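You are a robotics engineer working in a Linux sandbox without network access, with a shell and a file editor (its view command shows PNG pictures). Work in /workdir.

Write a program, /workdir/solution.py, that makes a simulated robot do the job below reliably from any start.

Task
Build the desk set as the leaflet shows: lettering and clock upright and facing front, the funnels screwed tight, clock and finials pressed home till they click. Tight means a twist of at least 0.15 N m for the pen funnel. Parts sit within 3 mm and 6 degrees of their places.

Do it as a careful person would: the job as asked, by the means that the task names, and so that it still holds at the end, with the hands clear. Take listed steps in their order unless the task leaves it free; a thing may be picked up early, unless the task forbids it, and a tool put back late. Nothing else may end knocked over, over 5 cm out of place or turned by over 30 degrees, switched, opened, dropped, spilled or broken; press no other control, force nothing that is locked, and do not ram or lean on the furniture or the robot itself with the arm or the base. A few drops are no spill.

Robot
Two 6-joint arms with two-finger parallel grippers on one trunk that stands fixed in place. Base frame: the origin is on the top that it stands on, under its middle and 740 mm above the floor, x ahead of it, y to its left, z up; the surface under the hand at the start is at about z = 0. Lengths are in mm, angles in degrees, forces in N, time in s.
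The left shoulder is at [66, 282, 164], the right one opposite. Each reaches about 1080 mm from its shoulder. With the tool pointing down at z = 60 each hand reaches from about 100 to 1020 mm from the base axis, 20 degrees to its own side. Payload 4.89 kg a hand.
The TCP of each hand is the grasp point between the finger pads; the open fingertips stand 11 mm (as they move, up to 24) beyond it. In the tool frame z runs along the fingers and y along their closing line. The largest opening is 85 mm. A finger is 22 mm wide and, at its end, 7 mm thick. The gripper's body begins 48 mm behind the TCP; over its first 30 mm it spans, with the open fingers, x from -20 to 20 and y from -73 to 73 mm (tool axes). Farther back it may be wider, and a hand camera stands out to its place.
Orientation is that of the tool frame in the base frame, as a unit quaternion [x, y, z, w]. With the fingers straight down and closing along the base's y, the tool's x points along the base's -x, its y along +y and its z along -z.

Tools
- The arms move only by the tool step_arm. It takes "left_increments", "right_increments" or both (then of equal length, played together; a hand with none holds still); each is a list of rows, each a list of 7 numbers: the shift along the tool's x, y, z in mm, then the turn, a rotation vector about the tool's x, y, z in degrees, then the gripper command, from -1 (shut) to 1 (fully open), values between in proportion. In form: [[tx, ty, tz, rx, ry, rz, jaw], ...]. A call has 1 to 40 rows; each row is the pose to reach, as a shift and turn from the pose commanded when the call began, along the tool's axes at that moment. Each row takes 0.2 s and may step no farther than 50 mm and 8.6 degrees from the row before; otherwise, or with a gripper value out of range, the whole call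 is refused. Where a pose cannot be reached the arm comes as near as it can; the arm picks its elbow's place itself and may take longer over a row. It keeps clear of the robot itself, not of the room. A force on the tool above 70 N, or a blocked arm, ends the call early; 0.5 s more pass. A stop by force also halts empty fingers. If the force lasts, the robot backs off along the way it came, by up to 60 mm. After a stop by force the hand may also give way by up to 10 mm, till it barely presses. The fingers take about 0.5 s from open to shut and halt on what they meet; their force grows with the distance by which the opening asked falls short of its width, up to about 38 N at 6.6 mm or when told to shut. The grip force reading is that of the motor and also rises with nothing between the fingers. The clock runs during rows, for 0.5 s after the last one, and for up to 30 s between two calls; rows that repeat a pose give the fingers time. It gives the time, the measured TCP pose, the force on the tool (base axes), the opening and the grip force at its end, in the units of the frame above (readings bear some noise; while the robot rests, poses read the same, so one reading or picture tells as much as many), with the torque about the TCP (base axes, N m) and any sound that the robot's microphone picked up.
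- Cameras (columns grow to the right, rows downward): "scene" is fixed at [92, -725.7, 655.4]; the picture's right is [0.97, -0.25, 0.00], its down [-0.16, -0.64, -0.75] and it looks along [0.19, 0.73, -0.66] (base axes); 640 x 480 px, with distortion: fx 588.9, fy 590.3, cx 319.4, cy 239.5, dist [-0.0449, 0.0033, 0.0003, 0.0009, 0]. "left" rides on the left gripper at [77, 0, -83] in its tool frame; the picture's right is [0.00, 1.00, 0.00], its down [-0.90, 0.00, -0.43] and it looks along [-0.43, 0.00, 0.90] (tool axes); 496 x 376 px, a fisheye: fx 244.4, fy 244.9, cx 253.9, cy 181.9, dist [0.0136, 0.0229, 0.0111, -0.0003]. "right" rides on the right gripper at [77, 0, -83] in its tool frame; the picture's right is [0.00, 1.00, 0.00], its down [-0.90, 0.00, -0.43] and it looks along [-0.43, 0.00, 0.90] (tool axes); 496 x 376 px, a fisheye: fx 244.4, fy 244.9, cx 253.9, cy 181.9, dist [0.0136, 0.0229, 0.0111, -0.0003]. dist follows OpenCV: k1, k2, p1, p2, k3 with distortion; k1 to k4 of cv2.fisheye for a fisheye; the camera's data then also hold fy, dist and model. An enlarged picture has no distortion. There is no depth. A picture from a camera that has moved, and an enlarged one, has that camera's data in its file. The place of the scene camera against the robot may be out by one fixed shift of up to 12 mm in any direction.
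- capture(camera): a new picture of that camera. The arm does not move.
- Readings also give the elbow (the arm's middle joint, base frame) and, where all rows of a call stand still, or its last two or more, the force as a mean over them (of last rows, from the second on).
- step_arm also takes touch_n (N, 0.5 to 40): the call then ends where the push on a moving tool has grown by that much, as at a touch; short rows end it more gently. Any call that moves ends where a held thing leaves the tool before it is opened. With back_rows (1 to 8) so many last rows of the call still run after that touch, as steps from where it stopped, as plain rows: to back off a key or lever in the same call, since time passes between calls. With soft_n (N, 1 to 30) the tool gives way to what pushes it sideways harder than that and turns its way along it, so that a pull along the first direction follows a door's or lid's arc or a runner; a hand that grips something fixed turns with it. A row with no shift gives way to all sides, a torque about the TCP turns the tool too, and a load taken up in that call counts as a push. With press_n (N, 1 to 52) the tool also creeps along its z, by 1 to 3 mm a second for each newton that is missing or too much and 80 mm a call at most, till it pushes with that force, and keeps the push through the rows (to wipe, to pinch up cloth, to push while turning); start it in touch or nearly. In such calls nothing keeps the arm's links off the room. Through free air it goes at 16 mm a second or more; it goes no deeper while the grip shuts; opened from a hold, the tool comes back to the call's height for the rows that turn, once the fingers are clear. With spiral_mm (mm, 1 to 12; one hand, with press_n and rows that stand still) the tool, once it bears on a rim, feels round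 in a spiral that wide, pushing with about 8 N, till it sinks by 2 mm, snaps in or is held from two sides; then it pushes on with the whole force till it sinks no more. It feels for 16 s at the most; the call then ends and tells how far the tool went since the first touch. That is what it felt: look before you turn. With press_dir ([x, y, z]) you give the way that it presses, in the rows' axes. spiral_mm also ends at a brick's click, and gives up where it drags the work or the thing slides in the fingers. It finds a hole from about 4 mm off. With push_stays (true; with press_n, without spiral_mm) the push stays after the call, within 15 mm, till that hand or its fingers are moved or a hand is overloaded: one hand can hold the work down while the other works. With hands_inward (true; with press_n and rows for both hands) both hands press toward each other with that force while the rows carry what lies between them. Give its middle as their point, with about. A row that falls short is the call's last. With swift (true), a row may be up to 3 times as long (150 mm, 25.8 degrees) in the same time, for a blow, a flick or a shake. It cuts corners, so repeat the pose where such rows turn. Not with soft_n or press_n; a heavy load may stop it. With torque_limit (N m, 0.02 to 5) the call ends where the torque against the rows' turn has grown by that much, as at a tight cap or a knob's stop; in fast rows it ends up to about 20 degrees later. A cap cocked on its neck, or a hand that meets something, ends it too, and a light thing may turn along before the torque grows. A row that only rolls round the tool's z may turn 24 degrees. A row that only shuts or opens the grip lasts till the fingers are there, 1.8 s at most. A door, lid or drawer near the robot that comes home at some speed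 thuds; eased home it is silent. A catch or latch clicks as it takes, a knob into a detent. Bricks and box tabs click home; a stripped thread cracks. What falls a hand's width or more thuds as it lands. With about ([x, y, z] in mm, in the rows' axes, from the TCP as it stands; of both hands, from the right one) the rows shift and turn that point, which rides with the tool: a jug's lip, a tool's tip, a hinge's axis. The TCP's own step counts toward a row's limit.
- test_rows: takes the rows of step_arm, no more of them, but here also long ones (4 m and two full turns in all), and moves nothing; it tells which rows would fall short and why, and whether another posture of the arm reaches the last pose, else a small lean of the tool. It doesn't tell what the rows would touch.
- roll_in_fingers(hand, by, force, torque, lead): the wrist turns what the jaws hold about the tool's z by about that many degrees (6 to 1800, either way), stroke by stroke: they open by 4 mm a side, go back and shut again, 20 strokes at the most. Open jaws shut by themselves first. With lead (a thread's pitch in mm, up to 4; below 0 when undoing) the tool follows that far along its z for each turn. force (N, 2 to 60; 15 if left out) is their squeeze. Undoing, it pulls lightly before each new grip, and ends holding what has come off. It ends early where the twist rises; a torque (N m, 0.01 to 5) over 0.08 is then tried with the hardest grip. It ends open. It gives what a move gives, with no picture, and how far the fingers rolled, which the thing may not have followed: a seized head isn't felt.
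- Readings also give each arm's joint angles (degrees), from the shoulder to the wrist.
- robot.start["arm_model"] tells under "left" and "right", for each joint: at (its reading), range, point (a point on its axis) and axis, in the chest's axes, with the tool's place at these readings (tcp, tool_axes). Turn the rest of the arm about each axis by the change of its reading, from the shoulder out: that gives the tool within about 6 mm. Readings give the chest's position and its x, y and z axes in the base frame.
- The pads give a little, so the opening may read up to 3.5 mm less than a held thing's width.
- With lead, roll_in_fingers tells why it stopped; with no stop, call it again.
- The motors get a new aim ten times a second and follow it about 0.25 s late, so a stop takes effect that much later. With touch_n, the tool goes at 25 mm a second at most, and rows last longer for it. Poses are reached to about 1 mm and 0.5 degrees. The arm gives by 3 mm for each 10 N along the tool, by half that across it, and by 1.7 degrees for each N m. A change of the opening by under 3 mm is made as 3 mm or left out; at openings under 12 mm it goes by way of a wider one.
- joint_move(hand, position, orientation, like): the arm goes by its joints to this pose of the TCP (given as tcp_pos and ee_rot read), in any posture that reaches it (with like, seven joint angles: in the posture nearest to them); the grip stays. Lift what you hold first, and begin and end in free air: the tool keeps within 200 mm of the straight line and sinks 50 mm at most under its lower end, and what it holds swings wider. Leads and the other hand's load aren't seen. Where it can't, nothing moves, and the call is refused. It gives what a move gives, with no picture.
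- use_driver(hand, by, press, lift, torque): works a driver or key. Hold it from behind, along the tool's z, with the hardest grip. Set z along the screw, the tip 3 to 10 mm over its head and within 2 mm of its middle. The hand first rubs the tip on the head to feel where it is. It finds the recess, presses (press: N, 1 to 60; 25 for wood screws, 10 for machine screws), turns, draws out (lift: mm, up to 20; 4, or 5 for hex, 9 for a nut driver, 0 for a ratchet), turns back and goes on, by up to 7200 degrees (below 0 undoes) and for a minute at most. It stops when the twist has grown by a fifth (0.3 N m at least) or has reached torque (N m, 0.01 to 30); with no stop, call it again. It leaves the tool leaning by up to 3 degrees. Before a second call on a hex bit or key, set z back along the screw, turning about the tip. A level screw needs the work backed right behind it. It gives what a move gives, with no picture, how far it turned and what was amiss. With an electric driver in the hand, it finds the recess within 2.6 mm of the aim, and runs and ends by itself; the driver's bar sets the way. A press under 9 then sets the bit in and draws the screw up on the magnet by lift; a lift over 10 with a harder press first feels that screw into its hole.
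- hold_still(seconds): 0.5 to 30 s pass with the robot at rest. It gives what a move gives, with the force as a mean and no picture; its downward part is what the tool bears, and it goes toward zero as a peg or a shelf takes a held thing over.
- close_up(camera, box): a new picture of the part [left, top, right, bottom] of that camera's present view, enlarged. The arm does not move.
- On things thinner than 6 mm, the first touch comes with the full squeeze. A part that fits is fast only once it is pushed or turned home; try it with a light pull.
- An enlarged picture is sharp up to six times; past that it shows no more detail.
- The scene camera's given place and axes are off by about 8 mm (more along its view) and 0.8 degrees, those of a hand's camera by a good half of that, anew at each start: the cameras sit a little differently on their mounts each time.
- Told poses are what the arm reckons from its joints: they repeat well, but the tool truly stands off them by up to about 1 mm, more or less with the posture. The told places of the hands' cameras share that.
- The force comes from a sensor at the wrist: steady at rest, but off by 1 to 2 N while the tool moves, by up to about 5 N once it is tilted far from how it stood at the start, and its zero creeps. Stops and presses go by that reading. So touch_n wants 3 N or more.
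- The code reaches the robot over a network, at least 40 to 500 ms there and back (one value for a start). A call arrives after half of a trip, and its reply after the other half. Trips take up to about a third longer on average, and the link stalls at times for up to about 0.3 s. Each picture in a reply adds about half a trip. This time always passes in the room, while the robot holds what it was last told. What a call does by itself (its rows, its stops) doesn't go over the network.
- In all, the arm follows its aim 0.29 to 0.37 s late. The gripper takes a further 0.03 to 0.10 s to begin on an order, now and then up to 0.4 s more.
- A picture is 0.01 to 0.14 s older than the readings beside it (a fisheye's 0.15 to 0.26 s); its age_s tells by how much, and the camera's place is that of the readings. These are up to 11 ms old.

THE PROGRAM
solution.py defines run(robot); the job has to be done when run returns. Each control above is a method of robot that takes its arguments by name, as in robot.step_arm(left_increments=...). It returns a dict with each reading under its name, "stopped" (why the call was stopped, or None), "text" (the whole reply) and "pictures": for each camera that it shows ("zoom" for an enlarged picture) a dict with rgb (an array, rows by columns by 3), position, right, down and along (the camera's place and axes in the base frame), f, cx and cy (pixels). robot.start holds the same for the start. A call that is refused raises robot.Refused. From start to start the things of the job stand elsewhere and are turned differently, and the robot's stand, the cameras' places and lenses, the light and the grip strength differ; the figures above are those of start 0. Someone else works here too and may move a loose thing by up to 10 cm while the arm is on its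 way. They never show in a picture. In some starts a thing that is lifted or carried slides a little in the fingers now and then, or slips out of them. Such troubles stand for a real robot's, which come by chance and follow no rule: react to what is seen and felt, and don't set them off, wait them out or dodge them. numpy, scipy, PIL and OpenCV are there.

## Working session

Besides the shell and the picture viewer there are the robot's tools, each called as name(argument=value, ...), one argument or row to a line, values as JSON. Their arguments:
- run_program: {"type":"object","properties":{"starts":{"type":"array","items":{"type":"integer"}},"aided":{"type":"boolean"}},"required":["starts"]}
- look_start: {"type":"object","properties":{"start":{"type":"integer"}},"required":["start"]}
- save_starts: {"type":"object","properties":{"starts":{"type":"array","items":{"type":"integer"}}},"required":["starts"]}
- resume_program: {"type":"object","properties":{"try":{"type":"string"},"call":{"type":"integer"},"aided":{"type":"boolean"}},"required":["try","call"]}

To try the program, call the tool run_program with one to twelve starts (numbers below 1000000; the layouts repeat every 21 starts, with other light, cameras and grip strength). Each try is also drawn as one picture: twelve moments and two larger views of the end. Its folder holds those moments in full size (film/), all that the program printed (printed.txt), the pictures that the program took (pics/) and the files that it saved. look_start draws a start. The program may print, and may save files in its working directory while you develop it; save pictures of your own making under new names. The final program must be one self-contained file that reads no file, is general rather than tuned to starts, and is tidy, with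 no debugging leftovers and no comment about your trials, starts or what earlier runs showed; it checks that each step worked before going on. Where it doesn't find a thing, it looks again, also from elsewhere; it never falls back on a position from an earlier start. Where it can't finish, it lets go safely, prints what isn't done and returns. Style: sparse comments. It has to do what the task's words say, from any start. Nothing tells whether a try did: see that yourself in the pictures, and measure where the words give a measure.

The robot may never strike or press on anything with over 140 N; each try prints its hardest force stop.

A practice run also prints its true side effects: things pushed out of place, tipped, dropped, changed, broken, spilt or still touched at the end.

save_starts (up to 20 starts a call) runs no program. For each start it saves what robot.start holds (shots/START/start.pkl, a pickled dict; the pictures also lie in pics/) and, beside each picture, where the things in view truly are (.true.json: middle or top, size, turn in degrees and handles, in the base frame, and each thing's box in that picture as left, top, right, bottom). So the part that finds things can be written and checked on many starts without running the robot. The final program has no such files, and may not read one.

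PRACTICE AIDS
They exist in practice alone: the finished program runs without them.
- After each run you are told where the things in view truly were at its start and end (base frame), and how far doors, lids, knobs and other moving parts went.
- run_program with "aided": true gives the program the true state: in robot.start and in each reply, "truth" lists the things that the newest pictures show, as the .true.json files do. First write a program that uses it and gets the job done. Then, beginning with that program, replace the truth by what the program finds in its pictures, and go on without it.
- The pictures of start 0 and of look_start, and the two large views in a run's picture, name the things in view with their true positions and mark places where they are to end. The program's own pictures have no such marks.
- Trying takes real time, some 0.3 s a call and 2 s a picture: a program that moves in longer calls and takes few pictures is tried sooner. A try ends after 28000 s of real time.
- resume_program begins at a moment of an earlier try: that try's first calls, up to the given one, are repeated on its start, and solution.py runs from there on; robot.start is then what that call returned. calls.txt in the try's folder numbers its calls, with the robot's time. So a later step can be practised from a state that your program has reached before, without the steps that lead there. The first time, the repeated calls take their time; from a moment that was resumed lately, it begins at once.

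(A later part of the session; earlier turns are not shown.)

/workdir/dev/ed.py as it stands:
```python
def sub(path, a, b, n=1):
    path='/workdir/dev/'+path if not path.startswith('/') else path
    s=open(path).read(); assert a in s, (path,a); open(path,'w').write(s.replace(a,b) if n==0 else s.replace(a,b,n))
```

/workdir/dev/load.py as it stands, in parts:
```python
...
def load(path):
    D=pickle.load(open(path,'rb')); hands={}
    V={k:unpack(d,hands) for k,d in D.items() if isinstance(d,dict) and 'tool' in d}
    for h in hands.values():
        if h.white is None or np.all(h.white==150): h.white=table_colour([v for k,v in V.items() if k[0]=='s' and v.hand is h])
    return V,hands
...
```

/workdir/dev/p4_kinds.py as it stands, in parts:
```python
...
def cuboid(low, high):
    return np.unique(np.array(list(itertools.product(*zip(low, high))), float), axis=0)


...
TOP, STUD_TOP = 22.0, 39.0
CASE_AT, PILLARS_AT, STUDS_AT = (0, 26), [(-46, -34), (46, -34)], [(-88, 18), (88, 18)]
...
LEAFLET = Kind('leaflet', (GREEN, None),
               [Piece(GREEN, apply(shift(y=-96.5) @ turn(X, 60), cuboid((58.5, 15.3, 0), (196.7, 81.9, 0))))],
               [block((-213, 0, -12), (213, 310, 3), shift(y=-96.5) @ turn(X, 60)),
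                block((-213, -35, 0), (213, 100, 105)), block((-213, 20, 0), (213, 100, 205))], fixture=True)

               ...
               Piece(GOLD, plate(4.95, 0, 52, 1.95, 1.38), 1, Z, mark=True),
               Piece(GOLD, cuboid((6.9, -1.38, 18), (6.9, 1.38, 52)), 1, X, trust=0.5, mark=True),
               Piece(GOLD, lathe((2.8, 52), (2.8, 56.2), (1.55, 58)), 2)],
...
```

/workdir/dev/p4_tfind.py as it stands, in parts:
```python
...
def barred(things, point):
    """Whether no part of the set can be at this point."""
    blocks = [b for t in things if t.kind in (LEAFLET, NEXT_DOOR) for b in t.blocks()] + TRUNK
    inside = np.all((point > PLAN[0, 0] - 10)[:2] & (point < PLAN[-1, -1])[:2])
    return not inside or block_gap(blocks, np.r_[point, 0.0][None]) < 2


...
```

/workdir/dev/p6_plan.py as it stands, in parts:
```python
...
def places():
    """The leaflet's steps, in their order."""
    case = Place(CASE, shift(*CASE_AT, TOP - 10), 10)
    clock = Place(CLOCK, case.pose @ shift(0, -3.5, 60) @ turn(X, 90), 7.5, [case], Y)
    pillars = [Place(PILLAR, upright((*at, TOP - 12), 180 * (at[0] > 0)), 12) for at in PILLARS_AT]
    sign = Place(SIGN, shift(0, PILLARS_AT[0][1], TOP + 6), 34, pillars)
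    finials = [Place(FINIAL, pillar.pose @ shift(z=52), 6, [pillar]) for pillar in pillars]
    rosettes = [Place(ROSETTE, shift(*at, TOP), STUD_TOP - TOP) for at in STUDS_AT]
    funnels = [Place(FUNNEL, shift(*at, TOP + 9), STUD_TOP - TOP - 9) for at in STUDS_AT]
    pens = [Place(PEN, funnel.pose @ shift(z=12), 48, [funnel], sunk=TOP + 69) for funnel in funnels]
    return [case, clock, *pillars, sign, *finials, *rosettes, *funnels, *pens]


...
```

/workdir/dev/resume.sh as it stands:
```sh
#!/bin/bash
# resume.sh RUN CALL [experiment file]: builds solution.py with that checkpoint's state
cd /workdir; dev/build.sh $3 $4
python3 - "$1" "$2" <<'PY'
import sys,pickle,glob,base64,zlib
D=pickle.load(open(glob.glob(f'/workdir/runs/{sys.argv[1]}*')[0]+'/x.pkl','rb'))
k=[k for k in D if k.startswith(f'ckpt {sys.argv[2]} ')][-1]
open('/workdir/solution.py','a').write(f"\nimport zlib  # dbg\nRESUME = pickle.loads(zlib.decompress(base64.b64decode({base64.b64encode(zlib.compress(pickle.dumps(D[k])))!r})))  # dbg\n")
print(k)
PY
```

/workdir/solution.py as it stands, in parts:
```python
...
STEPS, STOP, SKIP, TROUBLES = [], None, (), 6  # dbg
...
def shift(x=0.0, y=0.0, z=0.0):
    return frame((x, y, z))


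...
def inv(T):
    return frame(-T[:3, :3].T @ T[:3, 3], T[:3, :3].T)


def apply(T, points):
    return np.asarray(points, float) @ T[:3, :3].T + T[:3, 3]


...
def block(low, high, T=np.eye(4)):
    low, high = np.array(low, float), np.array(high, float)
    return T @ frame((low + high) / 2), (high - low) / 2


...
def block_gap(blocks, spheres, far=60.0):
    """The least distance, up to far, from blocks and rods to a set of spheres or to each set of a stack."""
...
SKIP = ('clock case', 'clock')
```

resume_program(
  try="016_start3",
  call=63,
)

```text
start 3: the program ran to its end; ended at 618 s after 272 calls; force stops 0; side effects: none; picture: runs/024_start3/film.png
truly, at the start (base frame, mm): marble base middle [135.0, -31.0, 20.0], turned 86.0 degrees; brass rosette middle [448.0, -121.0, 5.0], turned 38.0 degrees; desk pen middle [350.0, 237.0, 81.0], turned -98.0 degrees; slotted pillar middle [202.0, 260.0, 51.0], turned -98.0 degrees; brass rosette middle [265.0, -367.0, 5.0], turned 14.0 degrees; desk pen middle [344.0, 183.0, 81.0], turned -98.0 degrees; slotted pillar middle [194.0, 204.0, 51.0], turned 172.0 degrees; engraved sign middle [272.0, 222.0, 41.0], turned -98.0 degrees; clock case middle [271.0, 67.0, 11.0], turned 5.0 degrees; pen funnel middle [384.0, -207.0, 42.0], turned -90.0 degrees; ball finial middle [259.0, -210.0, 19.0], turned 22.0 degrees; pen funnel middle [384.0, -263.0, 42.0], turned -90.0 degrees; ball finial middle [244.0, -263.0, 25.0], turned -90.0 degrees; clock insert middle [386.0, 68.0, 9.0], turned 61.0 degrees; desk set leaflet middle [614.0, 36.0, 133.0], turned -93.0 degrees; trim board middle [314.0, -235.0, 11.0], turned -90.0 degrees
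truly, at the end (base frame, mm): marble base middle [135.0, -31.0, 20.0], turned 86.0 degrees; brass rosette middle [448.0, -121.0, 5.0], turned 38.0 degrees; desk pen middle [350.0, 237.0, 81.0], turned -98.0 degrees; slotted pillar middle [172.0, 13.0, 39.0], turned -94.0 degrees; brass rosette middle [265.0, -367.0, 5.0], turned 14.0 degrees; desk pen middle [345.0, 183.0, 81.0], turned -98.0 degrees; slotted pillar middle [166.0, -79.0, 39.0], turned 86.0 degrees; engraved sign middle [169.0, -33.0, 43.0], turned 86.0 degrees; clock case middle [271.0, 67.0, 11.0], turned 5.0 degrees; pen funnel middle [384.0, -207.0, 42.0], turned -90.0 degrees; ball finial middle [109.0, -15.0, 19.0], turned 174.0 degrees; pen funnel middle [384.0, -263.0, 42.0], turned -90.0 degrees; ball finial middle [166.0, -79.0, 75.0], turned -99.0 degrees; clock insert middle [386.0, 68.0, 9.0], turned 61.0 degrees; desk set leaflet middle [614.0, 36.0, 133.0], turned -93.0 degrees; trim board middle [314.0, -235.0, 11.0], turned -90.0 degrees
 -262, 42), ('funnel', 385, -206, 43), ('clock', 387, 67, 10), ('finial', 557, -123, 10)] missing []
 335 ckpt 201 finial
 378   examined finial right [0.01] [ 2.29 -1.14 -2.67]
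 378 TROUBLE the finial is not where it was
 400 found [('base', 135, -31, 20), ('rack', 273, 222, 18), ('pen', 350, 237, 81), ('pen', 345, 183, 81), ('board', 314, -234, 6), ("neighbour's work", 264, -512, 18), ("neighbour's work", 324, 664, 18), ("neighbour's work", 364, -480, 18), ('leaflet', 534, -86, 42), ('clock case', 271, 66, 11), ('rosette', 266, -367, 5), ('rosette', 449, -120, 5), ('funnel', 385, -206, 43), ('funnel', 385, -262, 42), ('clock', 387, 66, 10), ('finial', 557, -123, 11)] missing []
 400 ckpt 233 finial
 438   examined finial right [0.01] [ 2.84 -0.75 -5.1 ]
 438 TROUBLE the finial is not where it was
 459 found [('base', 135, -31, 20), ('rack', 273, 222, 18), ('pen', 350, 236, 81), ('pen', 345, 183, 81), ('board', 314, -234, 6), ("neighbour's work", 264, -512, 18), ("neighbour's work", 324, 664, 18), ("neighbour's work", 364, -480, 18), ('leaflet', 534, -86, 42), ('clock case', 271, 67, 11), ('rosette', 265, -366, 5), ('rosette', 449, -120, 5), ('funnel', 385, -262, 42), ('funnel', 385, -206, 43), ('clock', 387, 67, 10), ('finial', 557, -123, 11)] missing []
 459 ckpt 265 finial
 502   examined finial right [0.01] [ 2.92 -0.84 -4.49]
 502 TROUBLE the finial is not where it was
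 523 found [('base', 135, -31, 20), ('rack', 273, 222, 18), ('pen', 350, 236, 81), ('pen', 345, 183, 81), ('board', 314, -234, 6), ("neighbour's work", 304, -476, 18), ("neighbour's work", 324, 664, 18), ('leaflet', 534, -85, 42), ('clock case', 271, 67, 11), ('rosette', 266, -367, 5), ('rosette', 449, -120, 5), ('funnel', 385, -206, 43), ('funnel', 385, -262, 43), ('clock', 387, 67, 10), ('finial', 557, -123, 12)] missing []
 523 ckpt 297 finial
 563   examined finial right [0.01] [ 2.14 -0.28 -3.94]
 563 TROUBLE the finial is not where it was
 585 found [('base', 135, -31, 20), ('rack', 273, 221, 18), ('pen', 350, 236, 81), ('pen', 345, 183, 81), ('board', 314, -234, 6), ("neighbour's work", 304, -476, 18), ("neighbour's work", 324, 664, 18), ('leaflet', 535, -86, 42), ('clock case', 271, 66, 11), ('rosette', 266, -368, 4), ('rosette', 449, -120, 5), ('funnel', 385, -262, 42), ('clock', 387, 66, 10), ('funnel', 385, -206, 43), ('finial', 557, -123, 12)] missing []
 585 ckpt 329 finial
 618   examined finial right [0.01] [ 2.13 -0.98 -1.46]
 618 TROUBLE the finial is not where it was
```

```bash
cd /workdir; sed -n 30,110p runs/024_start3/printed.txt | cut -c1-150; ./py dev/show.py 024
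```

```text
 172   above [-0.24 -0.64 -0.13  0.15  0.09 -0.14]
 173   above [ 0.06 -0.56  0.17  0.15  0.09 -0.14]
 175   slid None short 7.53 [ 0.84  0.24 -7.52  0.08  0.66 -0.14] F [ 0.4 -0.1 -0.6] 
 178   slid None short -0.07 [ 0.72  0.4   0.08  0.16  0.57 -0.14] F [0.6 0.3 5.5] 
 181   verify [ 0.24  0.14 -0.79 -0.11 -0.13  0.3 ] share 0.75
 181 ckpt 107 sign
 188   examined sign right [0.8] [-0.11  0.21  0.02]
 188   marks [4.36 3.23]
 188   at [272.72 222.08  41.23] axis [-0. -0.  1.] yaw -97.8 share 0.99 False
 188 sign right cost 7 tilt 0 to place
 193   pre-grasp [ 0.06 -0.36  0.01 -0.06 -0.12 -0.03] share 0.99
 198   feel None left 0.39 off [-0.43  0.73 -0.4   0.21 -0.17 -0.18] F [-0.1 -0.4  0.8] 
 199   width 2.0 17.9 F [-0.6 -0.3  0.6]
 201 ckpt 117 held sign
 210   base [-0.41 -0.46 -0.22 -0.   -0.   -0.01] share 1.00
 210   host [-0.05  0.13  0.01  0.15  0.25  0.69] share 0.83
 210   host [ 0.18  0.16  0.   -0.19 -0.02  0.03] share 0.76
 212   load [-0.09  0.02  2.24 -0.34  1.85  0.39] share 0.86 2.0
 212   base [-0.19 -0.13 -0.24 -0.01 -0.01  0.03] share 0.99
 212   host [-0.03  0.48  0.01  0.4   0.35  0.72] share 0.45
 212   host [ 0.04  0.1  -0.04 -0.19 -0.52  0.37] share 0.81
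 214   load [ 0.16  0.06  0.16 -0.3   0.46  0.1 ] share 0.84 2.0
 214   base [-0.16 -0.09 -0.06 -0.01 -0.02  0.01] share 0.99
 214   host [0.   0.75 0.01 0.5  0.43 0.85] share 0.53
 214   host [-0.06  0.25 -0.02 -0.13 -0.46  0.09] share 0.80
 214   corner 1.0 0 [41.81 -0.09  2.66]
 217   dip None [41.98  0.22 -3.64] [ 0.3 -0.1  0.1] [0.04 0.03 0.02]
 220   load [-0.03  0.13 -0.06 -0.5  -0.12  0.07] share 0.84 2.0
 220   base [ 0.02  0.09  0.08 -0.01 -0.01 -0.  ] share 0.98
 220   host [-0.03  0.48  0.01  0.39  0.54  0.74] share 0.46
 220   host [-0.07  0.47 -0.11 -0.38 -0.65  0.23] share 0.82
 220   corner -1.0 0 [-42.05  -0.34   1.58]
 222   load [-0.09  0.02  0.11  0.02 -0.03 -0.09] share 0.89 2.0
 222   base [ 0.06  0.13 -0.04 -0.01 -0.01  0.01] share 0.97
 222   host [-0.02  0.45  0.01  0.49  0.35  0.59] share 0.43
 222   host [-0.17  0.18 -0.26 -0.3  -0.84  0.23] share 0.77
 222   corner -1.0 0 [-41.64  -0.08   2.06]
 226   dip None [-41.84  -0.2   -3.44] [0.2 0.2 0.3] [-0.02  0.04  0.  ]
 230   down None [-0.23 -0.27 -0.04 -0.3  -0.    0.05] [ 0.  -0.5  0.4]
 234   verify [ 0.72 -0.02 -1.01  0.01 -1.44 -0.08] share 1.00
 234 ckpt 136 finial
 256   examined finial left [0.98] [ 0.37 -0.55  0.46]
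 256   at [ 244.35 -263.99   24.38] axis [-0. -0.  1.] yaw 10.7 share 0.99 True
 256 finial left cost 6 tilt 0 to place
 258   pre-grasp [ 0.01 -0.02  0.02  0.05  0.01 -0.02] share 1.00
 262   feel None left -0.48 off [-0.13  0.02  0.49 -0.12 -0.02  0.14] F [-0.1  0.2  0.7] 
 264   width 15.6 25.1 F [-0.4  0.1  0.3]
 266 ckpt 150 held finial
 269   base [-0.44  0.14 -0.02  0.   -0.   -0.23] share 1.00
 269   host [-0.    0.01  0.04 -0.26 -0.19 -0.45] share 0.89
 271   load [ 0.54 -0.46 -0.2  -0.59 -6.42 -0.09] share 0.82 15.6
 271   base [-0.39 -0.14 -0.44  0.01  0.   -0.05] share 0.89
 271   host [-0.    0.03  0.01 -0.17 -0.1  -0.08] share 0.88
 273   above [-0.04 -0.33 -0.23  0.11 -0.13 -0.05]
 274   above [-0.29  0.05  0.54  0.11 -0.13 -0.05]
 276   slid None short 1.03 [-0.36 -0.31 -1.07  0.11 -0.13 -0.05] F [0.1 1.6 8.6] 
 279     reply heard snap
 279   press 18 None [-0.98 -0.56  1.48  0.24 -0.23 -0.04] [-0.4  3.3 17.5] snap
 282   verify [ 0.12 -0.06  0.24  0.32  0.08  0.44] share 1.00
 282 ckpt 161 finial
 297   examined finial right [1.0, 0.99, 0.99, 0.99] [0.53 0.14 1.  ]
 297   at [ 259.92 -210.44   19.94] axis [-0.32  0.95 -0.05] yaw 108.8 share 0.99 True
 297 finial right cost 61 tilt 55 to [286. -82.   0.]
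 304   pre-grasp [ 0.18  0.1   0.08 -0.01 -0.33 -0.02] share 0.99
 307   feel None left -0.24 off [ 0.1   0.07  0.25 -0.09  0.06  0.22] F [ 0.2  0.2 -0.7] 
 309   width 14.8 23.9 F [ 0.2  0.2 -0.8]
 311 ckpt 173 held finial
 314     reply heard thud
 314 TROUBLE the finial slipped
 335 found [('base', 135, -31, 20), ('rack', 273, 222, 18), ('pen', 351, 237, 81), ('pen', 345, 183, 81), ('board', 314, -234, 6), ("neighbour's work"
 335 ckpt 201 finial
 378   examined finial right [0.01] [ 2.29 -1.14 -2.67]
 378 TROUBLE the finial is not where it was
 400 found [('base', 135, -31, 20), ('rack', 273, 222, 18), ('pen', 350, 237, 81), ('pen', 345, 183, 81), ('board', 314, -234, 6), ("neighbour's work"
 400 ckpt 233 finial
 438   examined finial right [0.01] [ 2.84 -0.75 -5.1 ]
 438 TROUBLE the finial is not where it was
 459 found [('base', 135, -31, 20), ('rack', 273, 222, 18), ('pen', 350, 236, 81), ('pen', 345, 183, 81), ('board', 314, -234, 6), ("neighbour's work"
 459 ckpt 265 finial
 502   examined finial right [0.01] [ 2.92 -0.84 -4.49]
 502 TROUBLE the finial is not where it was
['000 pillar', '001 pillar', '002 pillar pre', '003 pillar seat', '004 pillar near', '005 pillar done', '006 pillar', '007 pillar', '008 pillar pre', '009 pillar seat', '010 pillar near', '011 pillar done', '012 sign', '013 sign', '014 sign pre', '015 sign seat', '016 sign near', '017 sign corner', '018 sign corner', '019 sign corner', '020 sign done', '021 finial', '022 finial', '023 finial pre', '024 finial seat', '025 finial near', '026 finial done', '027 finial', '028 finial', '029 finial pre', '030 finial', '031 finial', '032 finial', '033 finial', '034 finial', '035 finial', '036 finial', '037 finial', '038 finial', '039 finial']
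```

View /workdir/runs/024_start3/film.png

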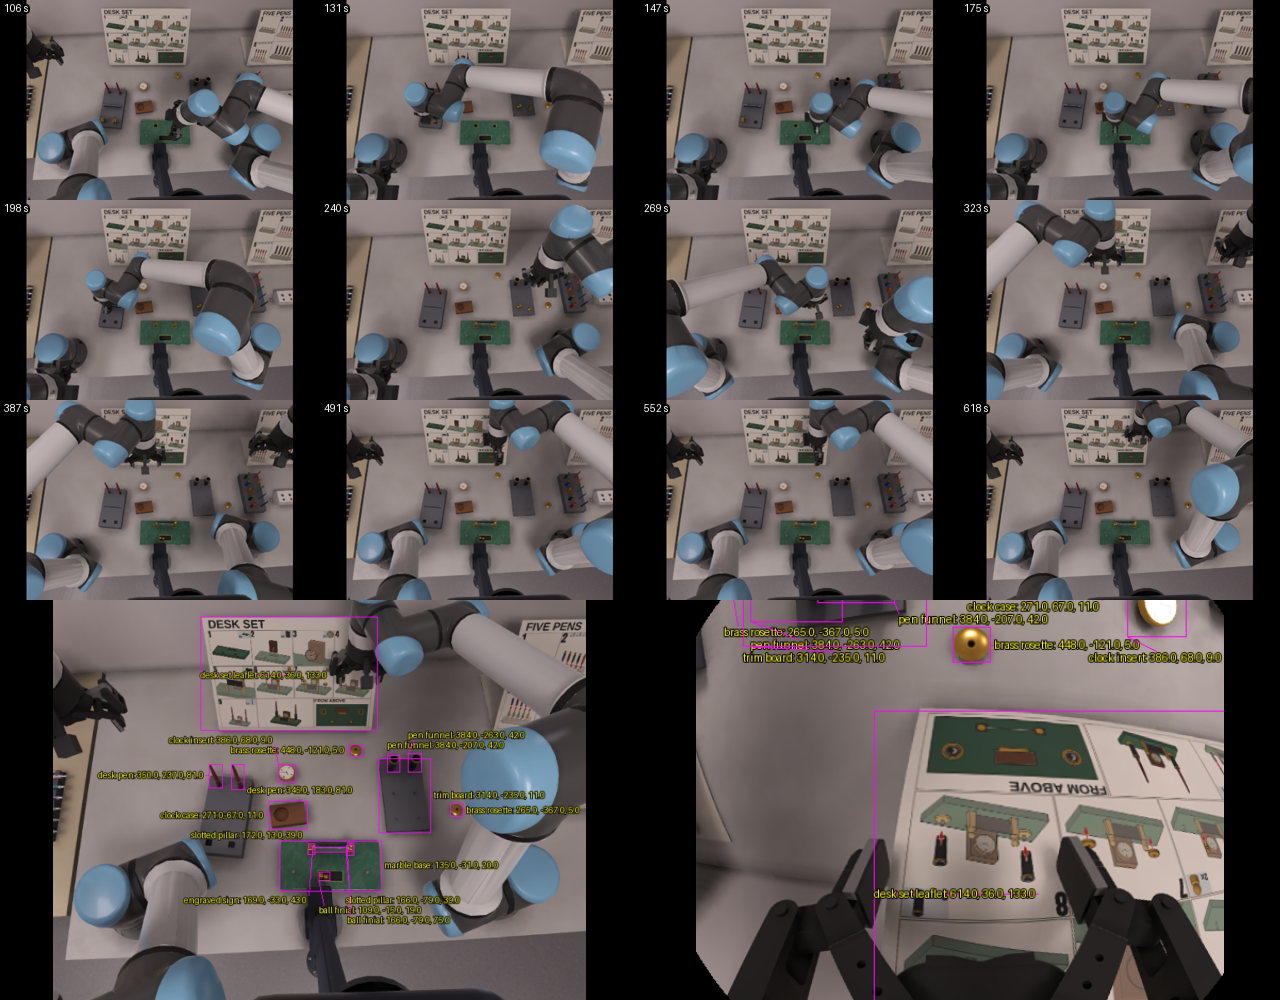

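```bash
cd /workdir
grep -h -A3 '"engraved sign"' shots/3/pics/*.true.json 2>/dev/null | head -c 600; python3 - <<'EOF'
import json,glob
seen={}
for f in glob.glob('/workdir/shots/*/pics/*.true.json'):
    d=json.load(open(f)); d=d if isinstance(d,list) else d.get('things',d)
    for t in d:
        seen.setdefault(t['name'],set()).add(tuple(t['size']))
for k,v in seen.items(): print(k,list(v)[:3])
EOF
cat > /tmp/e.py <<'EOF'
from ed import sub
sub('p6_plan.py',"shift(0, PILLARS_AT[0][1], TOP + 6), 34, pillars)","shift(0, PILLARS_AT[0][1], TOP + 4), 36, pillars)")
sub('p4_kinds.py',"cuboid((6.9, -1.38, 18), (6.9, 1.38, 52))","cuboid((6.9, -1.38, 17), (6.9, 1.38, 52))")
sub('p4_kinds.py',"block((-213, -35, 0), (213, 100, 105)),","block((-213, -70, 0), (213, 100, 45)), block((-213, -35, 0), (213, 100, 105)),")
sub('p4_tfind.py','''    return not inside or block_gap(blocks, np.r_[point, 0.0][None]) < 2
''','''    behind = any(abs(x) < 235 and y > -98 for x, y, _ in (apply(inv(t.T), point) for t in things if t.kind is LEAFLET))
    return behind or not inside or block_gap(blocks, np.r_[point, 0.0][None]) < 2
''')
sub('p4_kinds.py',"block((-213, -70, 0), (213, 100, 45)), ","")
EOF
./py /tmp/e.py; dev/resume.sh 016 63; echo "SKIP = ('clock case', 'clock', 'pillar', 'sign', 'finial'); TROUBLES = 3" >> solution.py
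```

```text
{"time_s": 0.0, "things": [{"name": "marble base", "centre": [135.0, -31.0, 20.0], "size": [240.0, 116.0, 39.0], "yaw": 86.0, "tilt": 0, "foot_top_z": [0.0, 39.0]}, {"name": "brass rosette", "centre": [448.0, -121.0, 5.0], "size": [32.0, 32.0, 9.0], "yaw": 38.0, "tilt": 0, "foot_top_z": [0.0, 9.0], "box": [17, 48, 38, 74]}, {"name": "desk pen", "centre": [350.0, 237.0, 81.0], "size": [11.0, 11.0, 150.0], "yaw": -98.0, "tilt": 2, "foot_top_z": [6.0, 156.0], "box": [193, -117, 237, -46]}, {"name": "slotted pillar", "centre": [202.0, 260.0, 51.0], "size": [14.0, 14.0, 58.0], "yaw": -98.0, "tilt":marble base [(240.0, 116.0, 39.0)]
brass rosette [(32.0, 32.0, 9.0)]
desk pen [(11.0, 11.0, 150.0)]
slotted pillar [(14.0, 14.0, 58.0)]
engraved sign [(85.0, 2.0, 34.0)]
clock case [(56.0, 88.0, 22.0)]
pen funnel [(24.0, 24.0, 60.0)]
ball finial [(16.0, 16.0, 25.0)]
clock insert [(45.0, 45.0, 17.0)]
desk set leaflet [(420.0, 193.0, 265.0)]
trim board [(110.0, 200.0, 22.0)]
pen refill [(6.0, 6.0, 98.0)]
pen barrel [(14.0, 14.0, 86.0)]
desk set rack [(110.0, 200.0, 36.0)]
ckpt 63 clock case
```

resume_program(
  try="016_start3",
  call=63,
)

```text
start 3: the program ran to its end; ended at 582 s after 138 calls; force stops 0; side effects: desk pen is still touched; picture: runs/025_start3/film.png
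truly, at the start (base frame, mm): marble base middle [135.0, -31.0, 20.0], turned 86.0 degrees; brass rosette middle [448.0, -121.0, 5.0], turned 38.0 degrees; desk pen middle [350.0, 237.0, 81.0], turned -98.0 degrees; slotted pillar middle [202.0, 260.0, 51.0], turned -98.0 degrees; brass rosette middle [265.0, -367.0, 5.0], turned 14.0 degrees; desk pen middle [344.0, 183.0, 81.0], turned -98.0 degrees; slotted pillar middle [194.0, 204.0, 51.0], turned 172.0 degrees; engraved sign middle [272.0, 222.0, 41.0], turned -98.0 degrees; clock case middle [271.0, 67.0, 11.0], turned 5.0 degrees; pen funnel middle [384.0, -207.0, 42.0], turned -90.0 degrees; ball finial middle [259.0, -210.0, 19.0], turned 22.0 degrees; pen funnel middle [384.0, -263.0, 42.0], turned -90.0 degrees; ball finial middle [244.0, -263.0, 25.0], turned -90.0 degrees; clock insert middle [386.0, 68.0, 9.0], turned 61.0 degrees; desk set leaflet middle [614.0, 36.0, 133.0], turned -93.0 degrees; trim board middle [314.0, -235.0, 11.0], turned -90.0 degrees
truly, at the end (base frame, mm): marble base middle [134.0, -32.0, 20.0], turned 86.0 degrees; brass rosette middle [111.0, -118.0, 27.0], turned 9.0 degrees; desk pen middle [350.0, 237.0, 81.0], turned -98.0 degrees; slotted pillar middle [202.0, 260.0, 51.0], turned -98.0 degrees; brass rosette middle [122.0, 57.0, 27.0], turned 20.0 degrees; desk pen middle [111.0, -118.0, 194.0], turned -144.0 degrees; slotted pillar middle [194.0, 204.0, 51.0], turned 172.0 degrees; engraved sign middle [272.0, 222.0, 41.0], turned -98.0 degrees; clock case middle [271.0, 67.0, 11.0], turned 5.0 degrees; pen funnel middle [111.0, -118.0, 61.0], turned 169.0 degrees; ball finial middle [259.0, -210.0, 19.0], turned 22.0 degrees; pen funnel middle [122.0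, 57.0, 61.0], turned -55.0 degrees; ball finial middle [244.0, -263.0, 25.0], turned -90.0 degrees; clock insert middle [386.0, 68.0, 9.0], turned 61.0 degrees; trim board middle [314.0, -235.0, 11.0], turned -90.0 degrees; pen barrel middle [239.0, -469.0, 49.0], turned -90.0 degrees
rolled: 546.0
strokes: 6
stopped: the twist at the wrist rose to the torque asked for
 491   verify [-0.36  0.18  2.44 -0.43 -0.55  0.09] share 0.74
 491 ckpt 156 pen
 506   examined pen left [0.73] [ 0.14 -0.59 -0.06]
 506   at [344.82 182.74  80.73] axis [ 0.03 -0.01  1.  ] yaw -98.4 share 0.70 False
 506 pen left cost 5 tilt 0 to place
 509   pre-grasp [-0.12  0.19 -0.02  0.02  0.03 -0.04] share 0.94
 514   feel None left -0.10 off [-0.28  0.33  0.1   0.21 -0.15 -0.04] F [-0.6 -0.2  0.5] 
 516   width 8.8 24.9 F [-0.6 -0.3  0.9]
 519 ckpt 169 held pen
 528   base [-0.6   0.44 -0.2   0.   -0.   -0.22] share 0.99
 528   host [ 0.02  0.01  0.11 -0.02 -0.08  0.02] share 1.00
 530   load [ 0.11 -0.48  0.68  0.19  0.99  0.01] share 0.84 8.8
 530   base [ 0.07 -0.1  -0.29 -0.   -0.   -0.03] share 0.95
 530   host [ 0.2   0.11  0.16 -0.12 -0.41  0.07] share 0.86
 532   above [-0.43 -0.23  0.26  0.02  0.4   0.2 ]
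 533   above [ 0.49  0.34 -0.75 -0.17 -0.35 -0.3 ]
 538   slid None short 3.04 [-0.    0.13 -3.04 -0.42 -0.29 -0.3 ] F [-0.1  0.2  7.8] 
 540   slid None short 3.04 [ 0.18  0.67 -3.05 -0.17 -0.35 -0.3 ] F [-1.1  1.1 10. ] 
 543 TROUBLE the pen does not go in
 544 ckpt 181 pen
 544 ckpt 181 held pen
 547   base [-0.01  0.24  0.03  0.   -0.    0.02] share 0.98
 547   host [ 0.05  0.04  0.12  0.03 -0.21 -0.08] share 1.00
 548   load [ 0.39 -0.2   0.11  0.39  1.01 -0.02] share 0.85 8.8
 548   base [-0.03  0.02 -0.15 -0.   -0.   -0.02] share 0.96
 548   host [ 0.23  0.11  0.17 -0.03 -0.46 -0.06] share 0.90
 551   above [ 0.24 -0.24  0.24  0.05 -0.09  0.15]
 552   above [-0.21  0.66  0.07  0.04 -0.09 -0.33]
 557   slid None short 3.34 [-0.29  0.83 -3.33  0.27 -0.04 -0.33] F [-0.6 -0.6  7.4] 
 559   slid None short 3.34 [-0.47  0.3  -3.33  0.1   0.16 -0.33] F [ 0.  -0.2  7.7] 
 562 TROUBLE the pen does not go in
 564 ckpt 191 pen
 564 ckpt 191 held pen
 566   base [-0.18 -0.42 -0.    0.   -0.    0.05] share 0.99
 566   host [ 0.04  0.02  0.12 -0.05 -0.21 -0.03] share 1.00
 568   load [ 0.37 -0.1   0.34  0.27  1.03 -0.02] share 0.82 8.8
 568   base [ 0.25  0.01 -0.16 -0.   -0.   -0.02] share 0.93
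 568   host [ 0.32  0.11  0.16 -0.18 -0.49 -0.07] share 0.89
 570   above [-0.26  0.4  -0.45 -0.25 -0.13  0.17]
 571   above [ 0.14 -0.55  0.41  0.17  0.08  0.05]
 576   slid None short 3.27 [-0.33  0.04 -3.26 -0.04  0.5   0.17] F [-0.9  0.7  8.8] 
 578   slid None short 3.27 [-0.2  -0.   -3.27 -0.07  0.62  0.17] F [-0.7  0.4  8.2] 
 581 TROUBLE the pen does not go in
```

```bash
cd /workdir; head -88 runs/025_start3/printed.txt | grep -v '^\(left\|right\|chest\)' | cut -c1-190; ./py dev/show.py 025
```

```text
 ckpt 63 rosette
 118   examined rosette left [0.99] [-0.25 -1.67 -0.48]
 118   at [ 448.53 -121.62    4.57] axis [-0.  0.  1.] yaw 11.0 share 0.99 True
 118 rosette left cost 6 tilt 0 to place
 120   pre-grasp [ 0.09 -0.04  0.07 -0.   -0.01  0.19] share 0.99
 124   feel None left 0.16 off [-0.32 -0.67 -0.15 -0.42  0.27  0.14] F [-0.4 -0.1  0.4] 
 126   width 31.2 24.9 F [-0.2 -0.3  0.4]
 128 ckpt 75 held rosette
 134   base [-0.93 -0.38 -0.6  -0.   -0.03 -0.2 ] share 1.00
 136   load [-0.06 -0.39  0.12  0.28 -0.19 -0.02] share 0.75 31.2
 136   base [-0.18 -0.14 -0.52  0.01 -0.04 -0.  ] share 0.83
 138   above [-0.14  0.13 -0.09  0.19  0.03 -0.34]
 139   above [-0.05 -0.18 -0.1  -0.27  0.05  0.23]
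 142   slid None short 0.59 [-0.12 -0.18 -0.6  -0.27  0.05  0.23] F [-1.3  2.2  8.8] 
 146   verify [-0.34 -0.12  0.53  0.25 -0.16  0.68] share 0.98
 146 ckpt 86 rosette
 155   examined rosette left [0.97] [-0.15 -1.26 -0.48]
 155   at [ 264.88 -368.1     4.26] axis [ 0. -0.  1.] yaw 4.6 share 0.98 True
 155 rosette left cost 9 tilt 0 to place
 157   pre-grasp [ 0.16 -0.14 -0.22 -0.01 -0.   -0.24] share 0.99
 161   feel None left -0.26 off [ 0.24  0.39  0.25 -0.25  0.01  0.33] F [-0.2  0.4  0.9] 
 163   width 31.6 24.7 F [-0.4  0.4  1. ]
 165 ckpt 97 held rosette
 169   base [-0.04  0.2  -0.2  -0.    0.02  0.06] share 1.00
 173   load [ 0.01 -0.31 -0.18  0.04 -0.5   0.  ] share 0.77 31.6
 173   base [-0.39  0.45  0.53 -0.01  0.01 -0.18] share 0.99
 175   above [-0.05  0.23 -0.07 -0.13 -0.21  0.07]
 176   above [-0.47 -0.57 -0.17  0.12  0.31  0.07]
 179   slid None short 0.07 [-0.28 -0.46 -0.07  0.02  0.25  0.07] F [-2.4  4.4 11.9] 
 182   verify [-0.36 -0.32  0.57  0.05  0.08 -0.53] share 0.96
 182 ckpt 107 funnel
 192   examined funnel left [0.94] [-0.66 -1.84  1.42]
 192   at [ 383.73 -207.98   43.41] axis [-0. -0.  1.] yaw 13.5 share 0.95 True
 192 funnel left cost 6 tilt 0 to place
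 195   pre-grasp [-0.4  -0.46  0.59 -0.01 -0.07 -0.1 ] share 0.97
 199   feel None left -0.70 off [ 0.45 -0.28  0.7  -0.08 -0.28 -0.02] F [-0.8  0.3  0.4] 
 200   width 22.8 24.5 F [-0.3  0.3  0.5]
 202 ckpt 118 held funnel
 205   base [ 0.44 -0.91 -0.04  0.   -0.    0.07] share 1.00
 206   load [ 0.18 -0.17 -2.36 -0.53  0.25 -0.01] share 0.61 22.8
 206   base [ 0.05  0.07  0.03  0.    0.   -0.  ] share 0.97
 209   above [ 0.53 -0.5  -0.14 -0.32 -0.05  0.07]
 210   above [-0.66 -0.42 -0.13  0.14 -0.18  0.07]
 212   slid None short 9.54 [-0.76 -0.6  -9.53  0.14 -0.07  0.07] F [-0.6  0.7  5.2] 
 279     reply strokes 7
 279     reply fingers rolled 1120.0
 279   roll [   0.83   -0.24   -2.24   -1.17   -0.26 -141.12] 
fingers rolled: 1120.0
strokes: 7
 324     reply strokes 5
 324     reply fingers rolled 380.0
 324   roll [ 0.95 -0.13 -0.65  0.42  0.42 81.38]  440.8]
fingers rolled: 380.0
strokes: 5
stopped: the twist at the wrist rose to the torque asked for
 327   verify [-1.13 -0.13  1.5  -1.21  1.7   0.24] share 0.77
 327 ckpt 130 funnel
 344   examined funnel right [0.96] [ 0.86 -0.25  1.95]
 344   at [ 384.69 -262.64   43.39] axis [ 0. -0.  1.] yaw -8.2 share 0.96 True
 344 funnel right cost 6 tilt 0 to place
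 346   pre-grasp [ 0.34  0.13  0.86 -0.03  0.06 -0.54] share 0.96
 350   feel None left 0.25 off [-0.46  0.55 -0.25  0.06 -0.11  0.33] F [-0.1  0.2  0.6] 
 351   width 23.2 24.8 F [-0.1  0.   0.8]
 354 ckpt 143 held funnel
 358   base [ 0.15  0.13  0.14 -0.   -0.    0.21] share 1.00
 359   load [-0.34 -0.22 -0.82  0.72 -0.42  0.01] share 0.72 23.2
['000 rosette', '001 rosette', '002 rosette pre', '003 rosette seat', '004 rosette near', '005 rosette done', '006 rosette', '007 rosette', '008 rosette pre', '009 rosette seat', '010 rosette near', '011 rosette done', '012 funnel', '013 funnel', '014 funnel pre', '015 funnel seat', '016 funnel near', '017 funnel done', '018 funnel', '019 funnel', '020 funnel pre', '021 funnel seat', '022 funnel near', '023 funnel done', '024 pen', '025 pen', '026 pen pre', '027 pen seat', '028 pen near', '029 pen seat', '030 pen near', '031 pen seat', '032 pen near']
```

```bash
cd /workdir; sed -n 89,115p runs/025_start3/printed.txt | grep -v '^\(left\|right\|chest\)' | cut -c1-190;  ./py dev/show.py 025 4,12,13,16,17,23,26,27,28; sed -n 120,160p runs/025_start3/calls.txt | tr '\n' ';'
```

```text
 359   base [ 0.1   0.4   0.12  0.    0.01 -0.07] share 0.90
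 362   above [-0.11  0.06  0.01  0.21 -0.04  0.04]
 363   above [ 0.64 -0.1  -0.19 -0.28 -0.08  0.04]
 365   slid None short 6.89 [ 1.74 -0.21 -6.88 -0.1  -0.23  0.04] F [-1.  -1.2  8.6] 
 367   slid None short 6.99 [ 1.84 -0.19 -6.98 -0.17 -0.32  0.04] F [-0.7 -0.7  6.1] 
 431     reply strokes 6
 431     reply fingers rolled 910.0
 431   roll [ 1.02 -0.28 -4.19  0.11 -0.19 10.03] _elbow: [-183.0, 325.1, 499.0]
fingers rolled: 910.0
strokes: 6
 488     reply strokes 6
 488     reply fingers rolled 546.0
 488   roll [   1.26   -0.57   -1.79   -0.35    0.25 -158.77] 4.4]
120 204.8 s close_up;121 206.4 s step_arm;122 206.5 s close_up;123 208.7 s step_arm;124 210.0 s step_arm;125 212.3 s step_arm;126 279.1 s roll_in_fingers;127 324.5 s roll_in_fingers;128 325.9 s step_arm;129 327.4 s step_arm;130 327.5 s close_up;131 332.1 s step_arm;132 333.7 s step_arm;133 337.5 s step_arm;134 342.0 s step_arm;135 342.1 s close_up;136 343.8 s step_arm;137 343.8 s close_up;138 346.2 s step_arm;139 346.2 s close_up;140 347.8 s step_arm;141 349.9 s step_arm;142 351.4 s step_arm;143 353.6 s step_arm;144 357.5 s step_arm;145 357.5 s close_up;146 359.2 s step_arm;147 359.4 s close_up;148 361.5 s step_arm;149 362.8 s step_arm;150 365.2 s step_arm;151 367.3 s step_arm;152 431.1 s roll_in_fingers;153 488.5 s roll_in_fingers;154 489.8 s step_arm;155 491.4 s step_arm;156 491.4 s close_up;157 497.5 s step_arm;158 498.9 s step_arm;159 502.6 s step_arm;160 504.8 s step_arm;
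```

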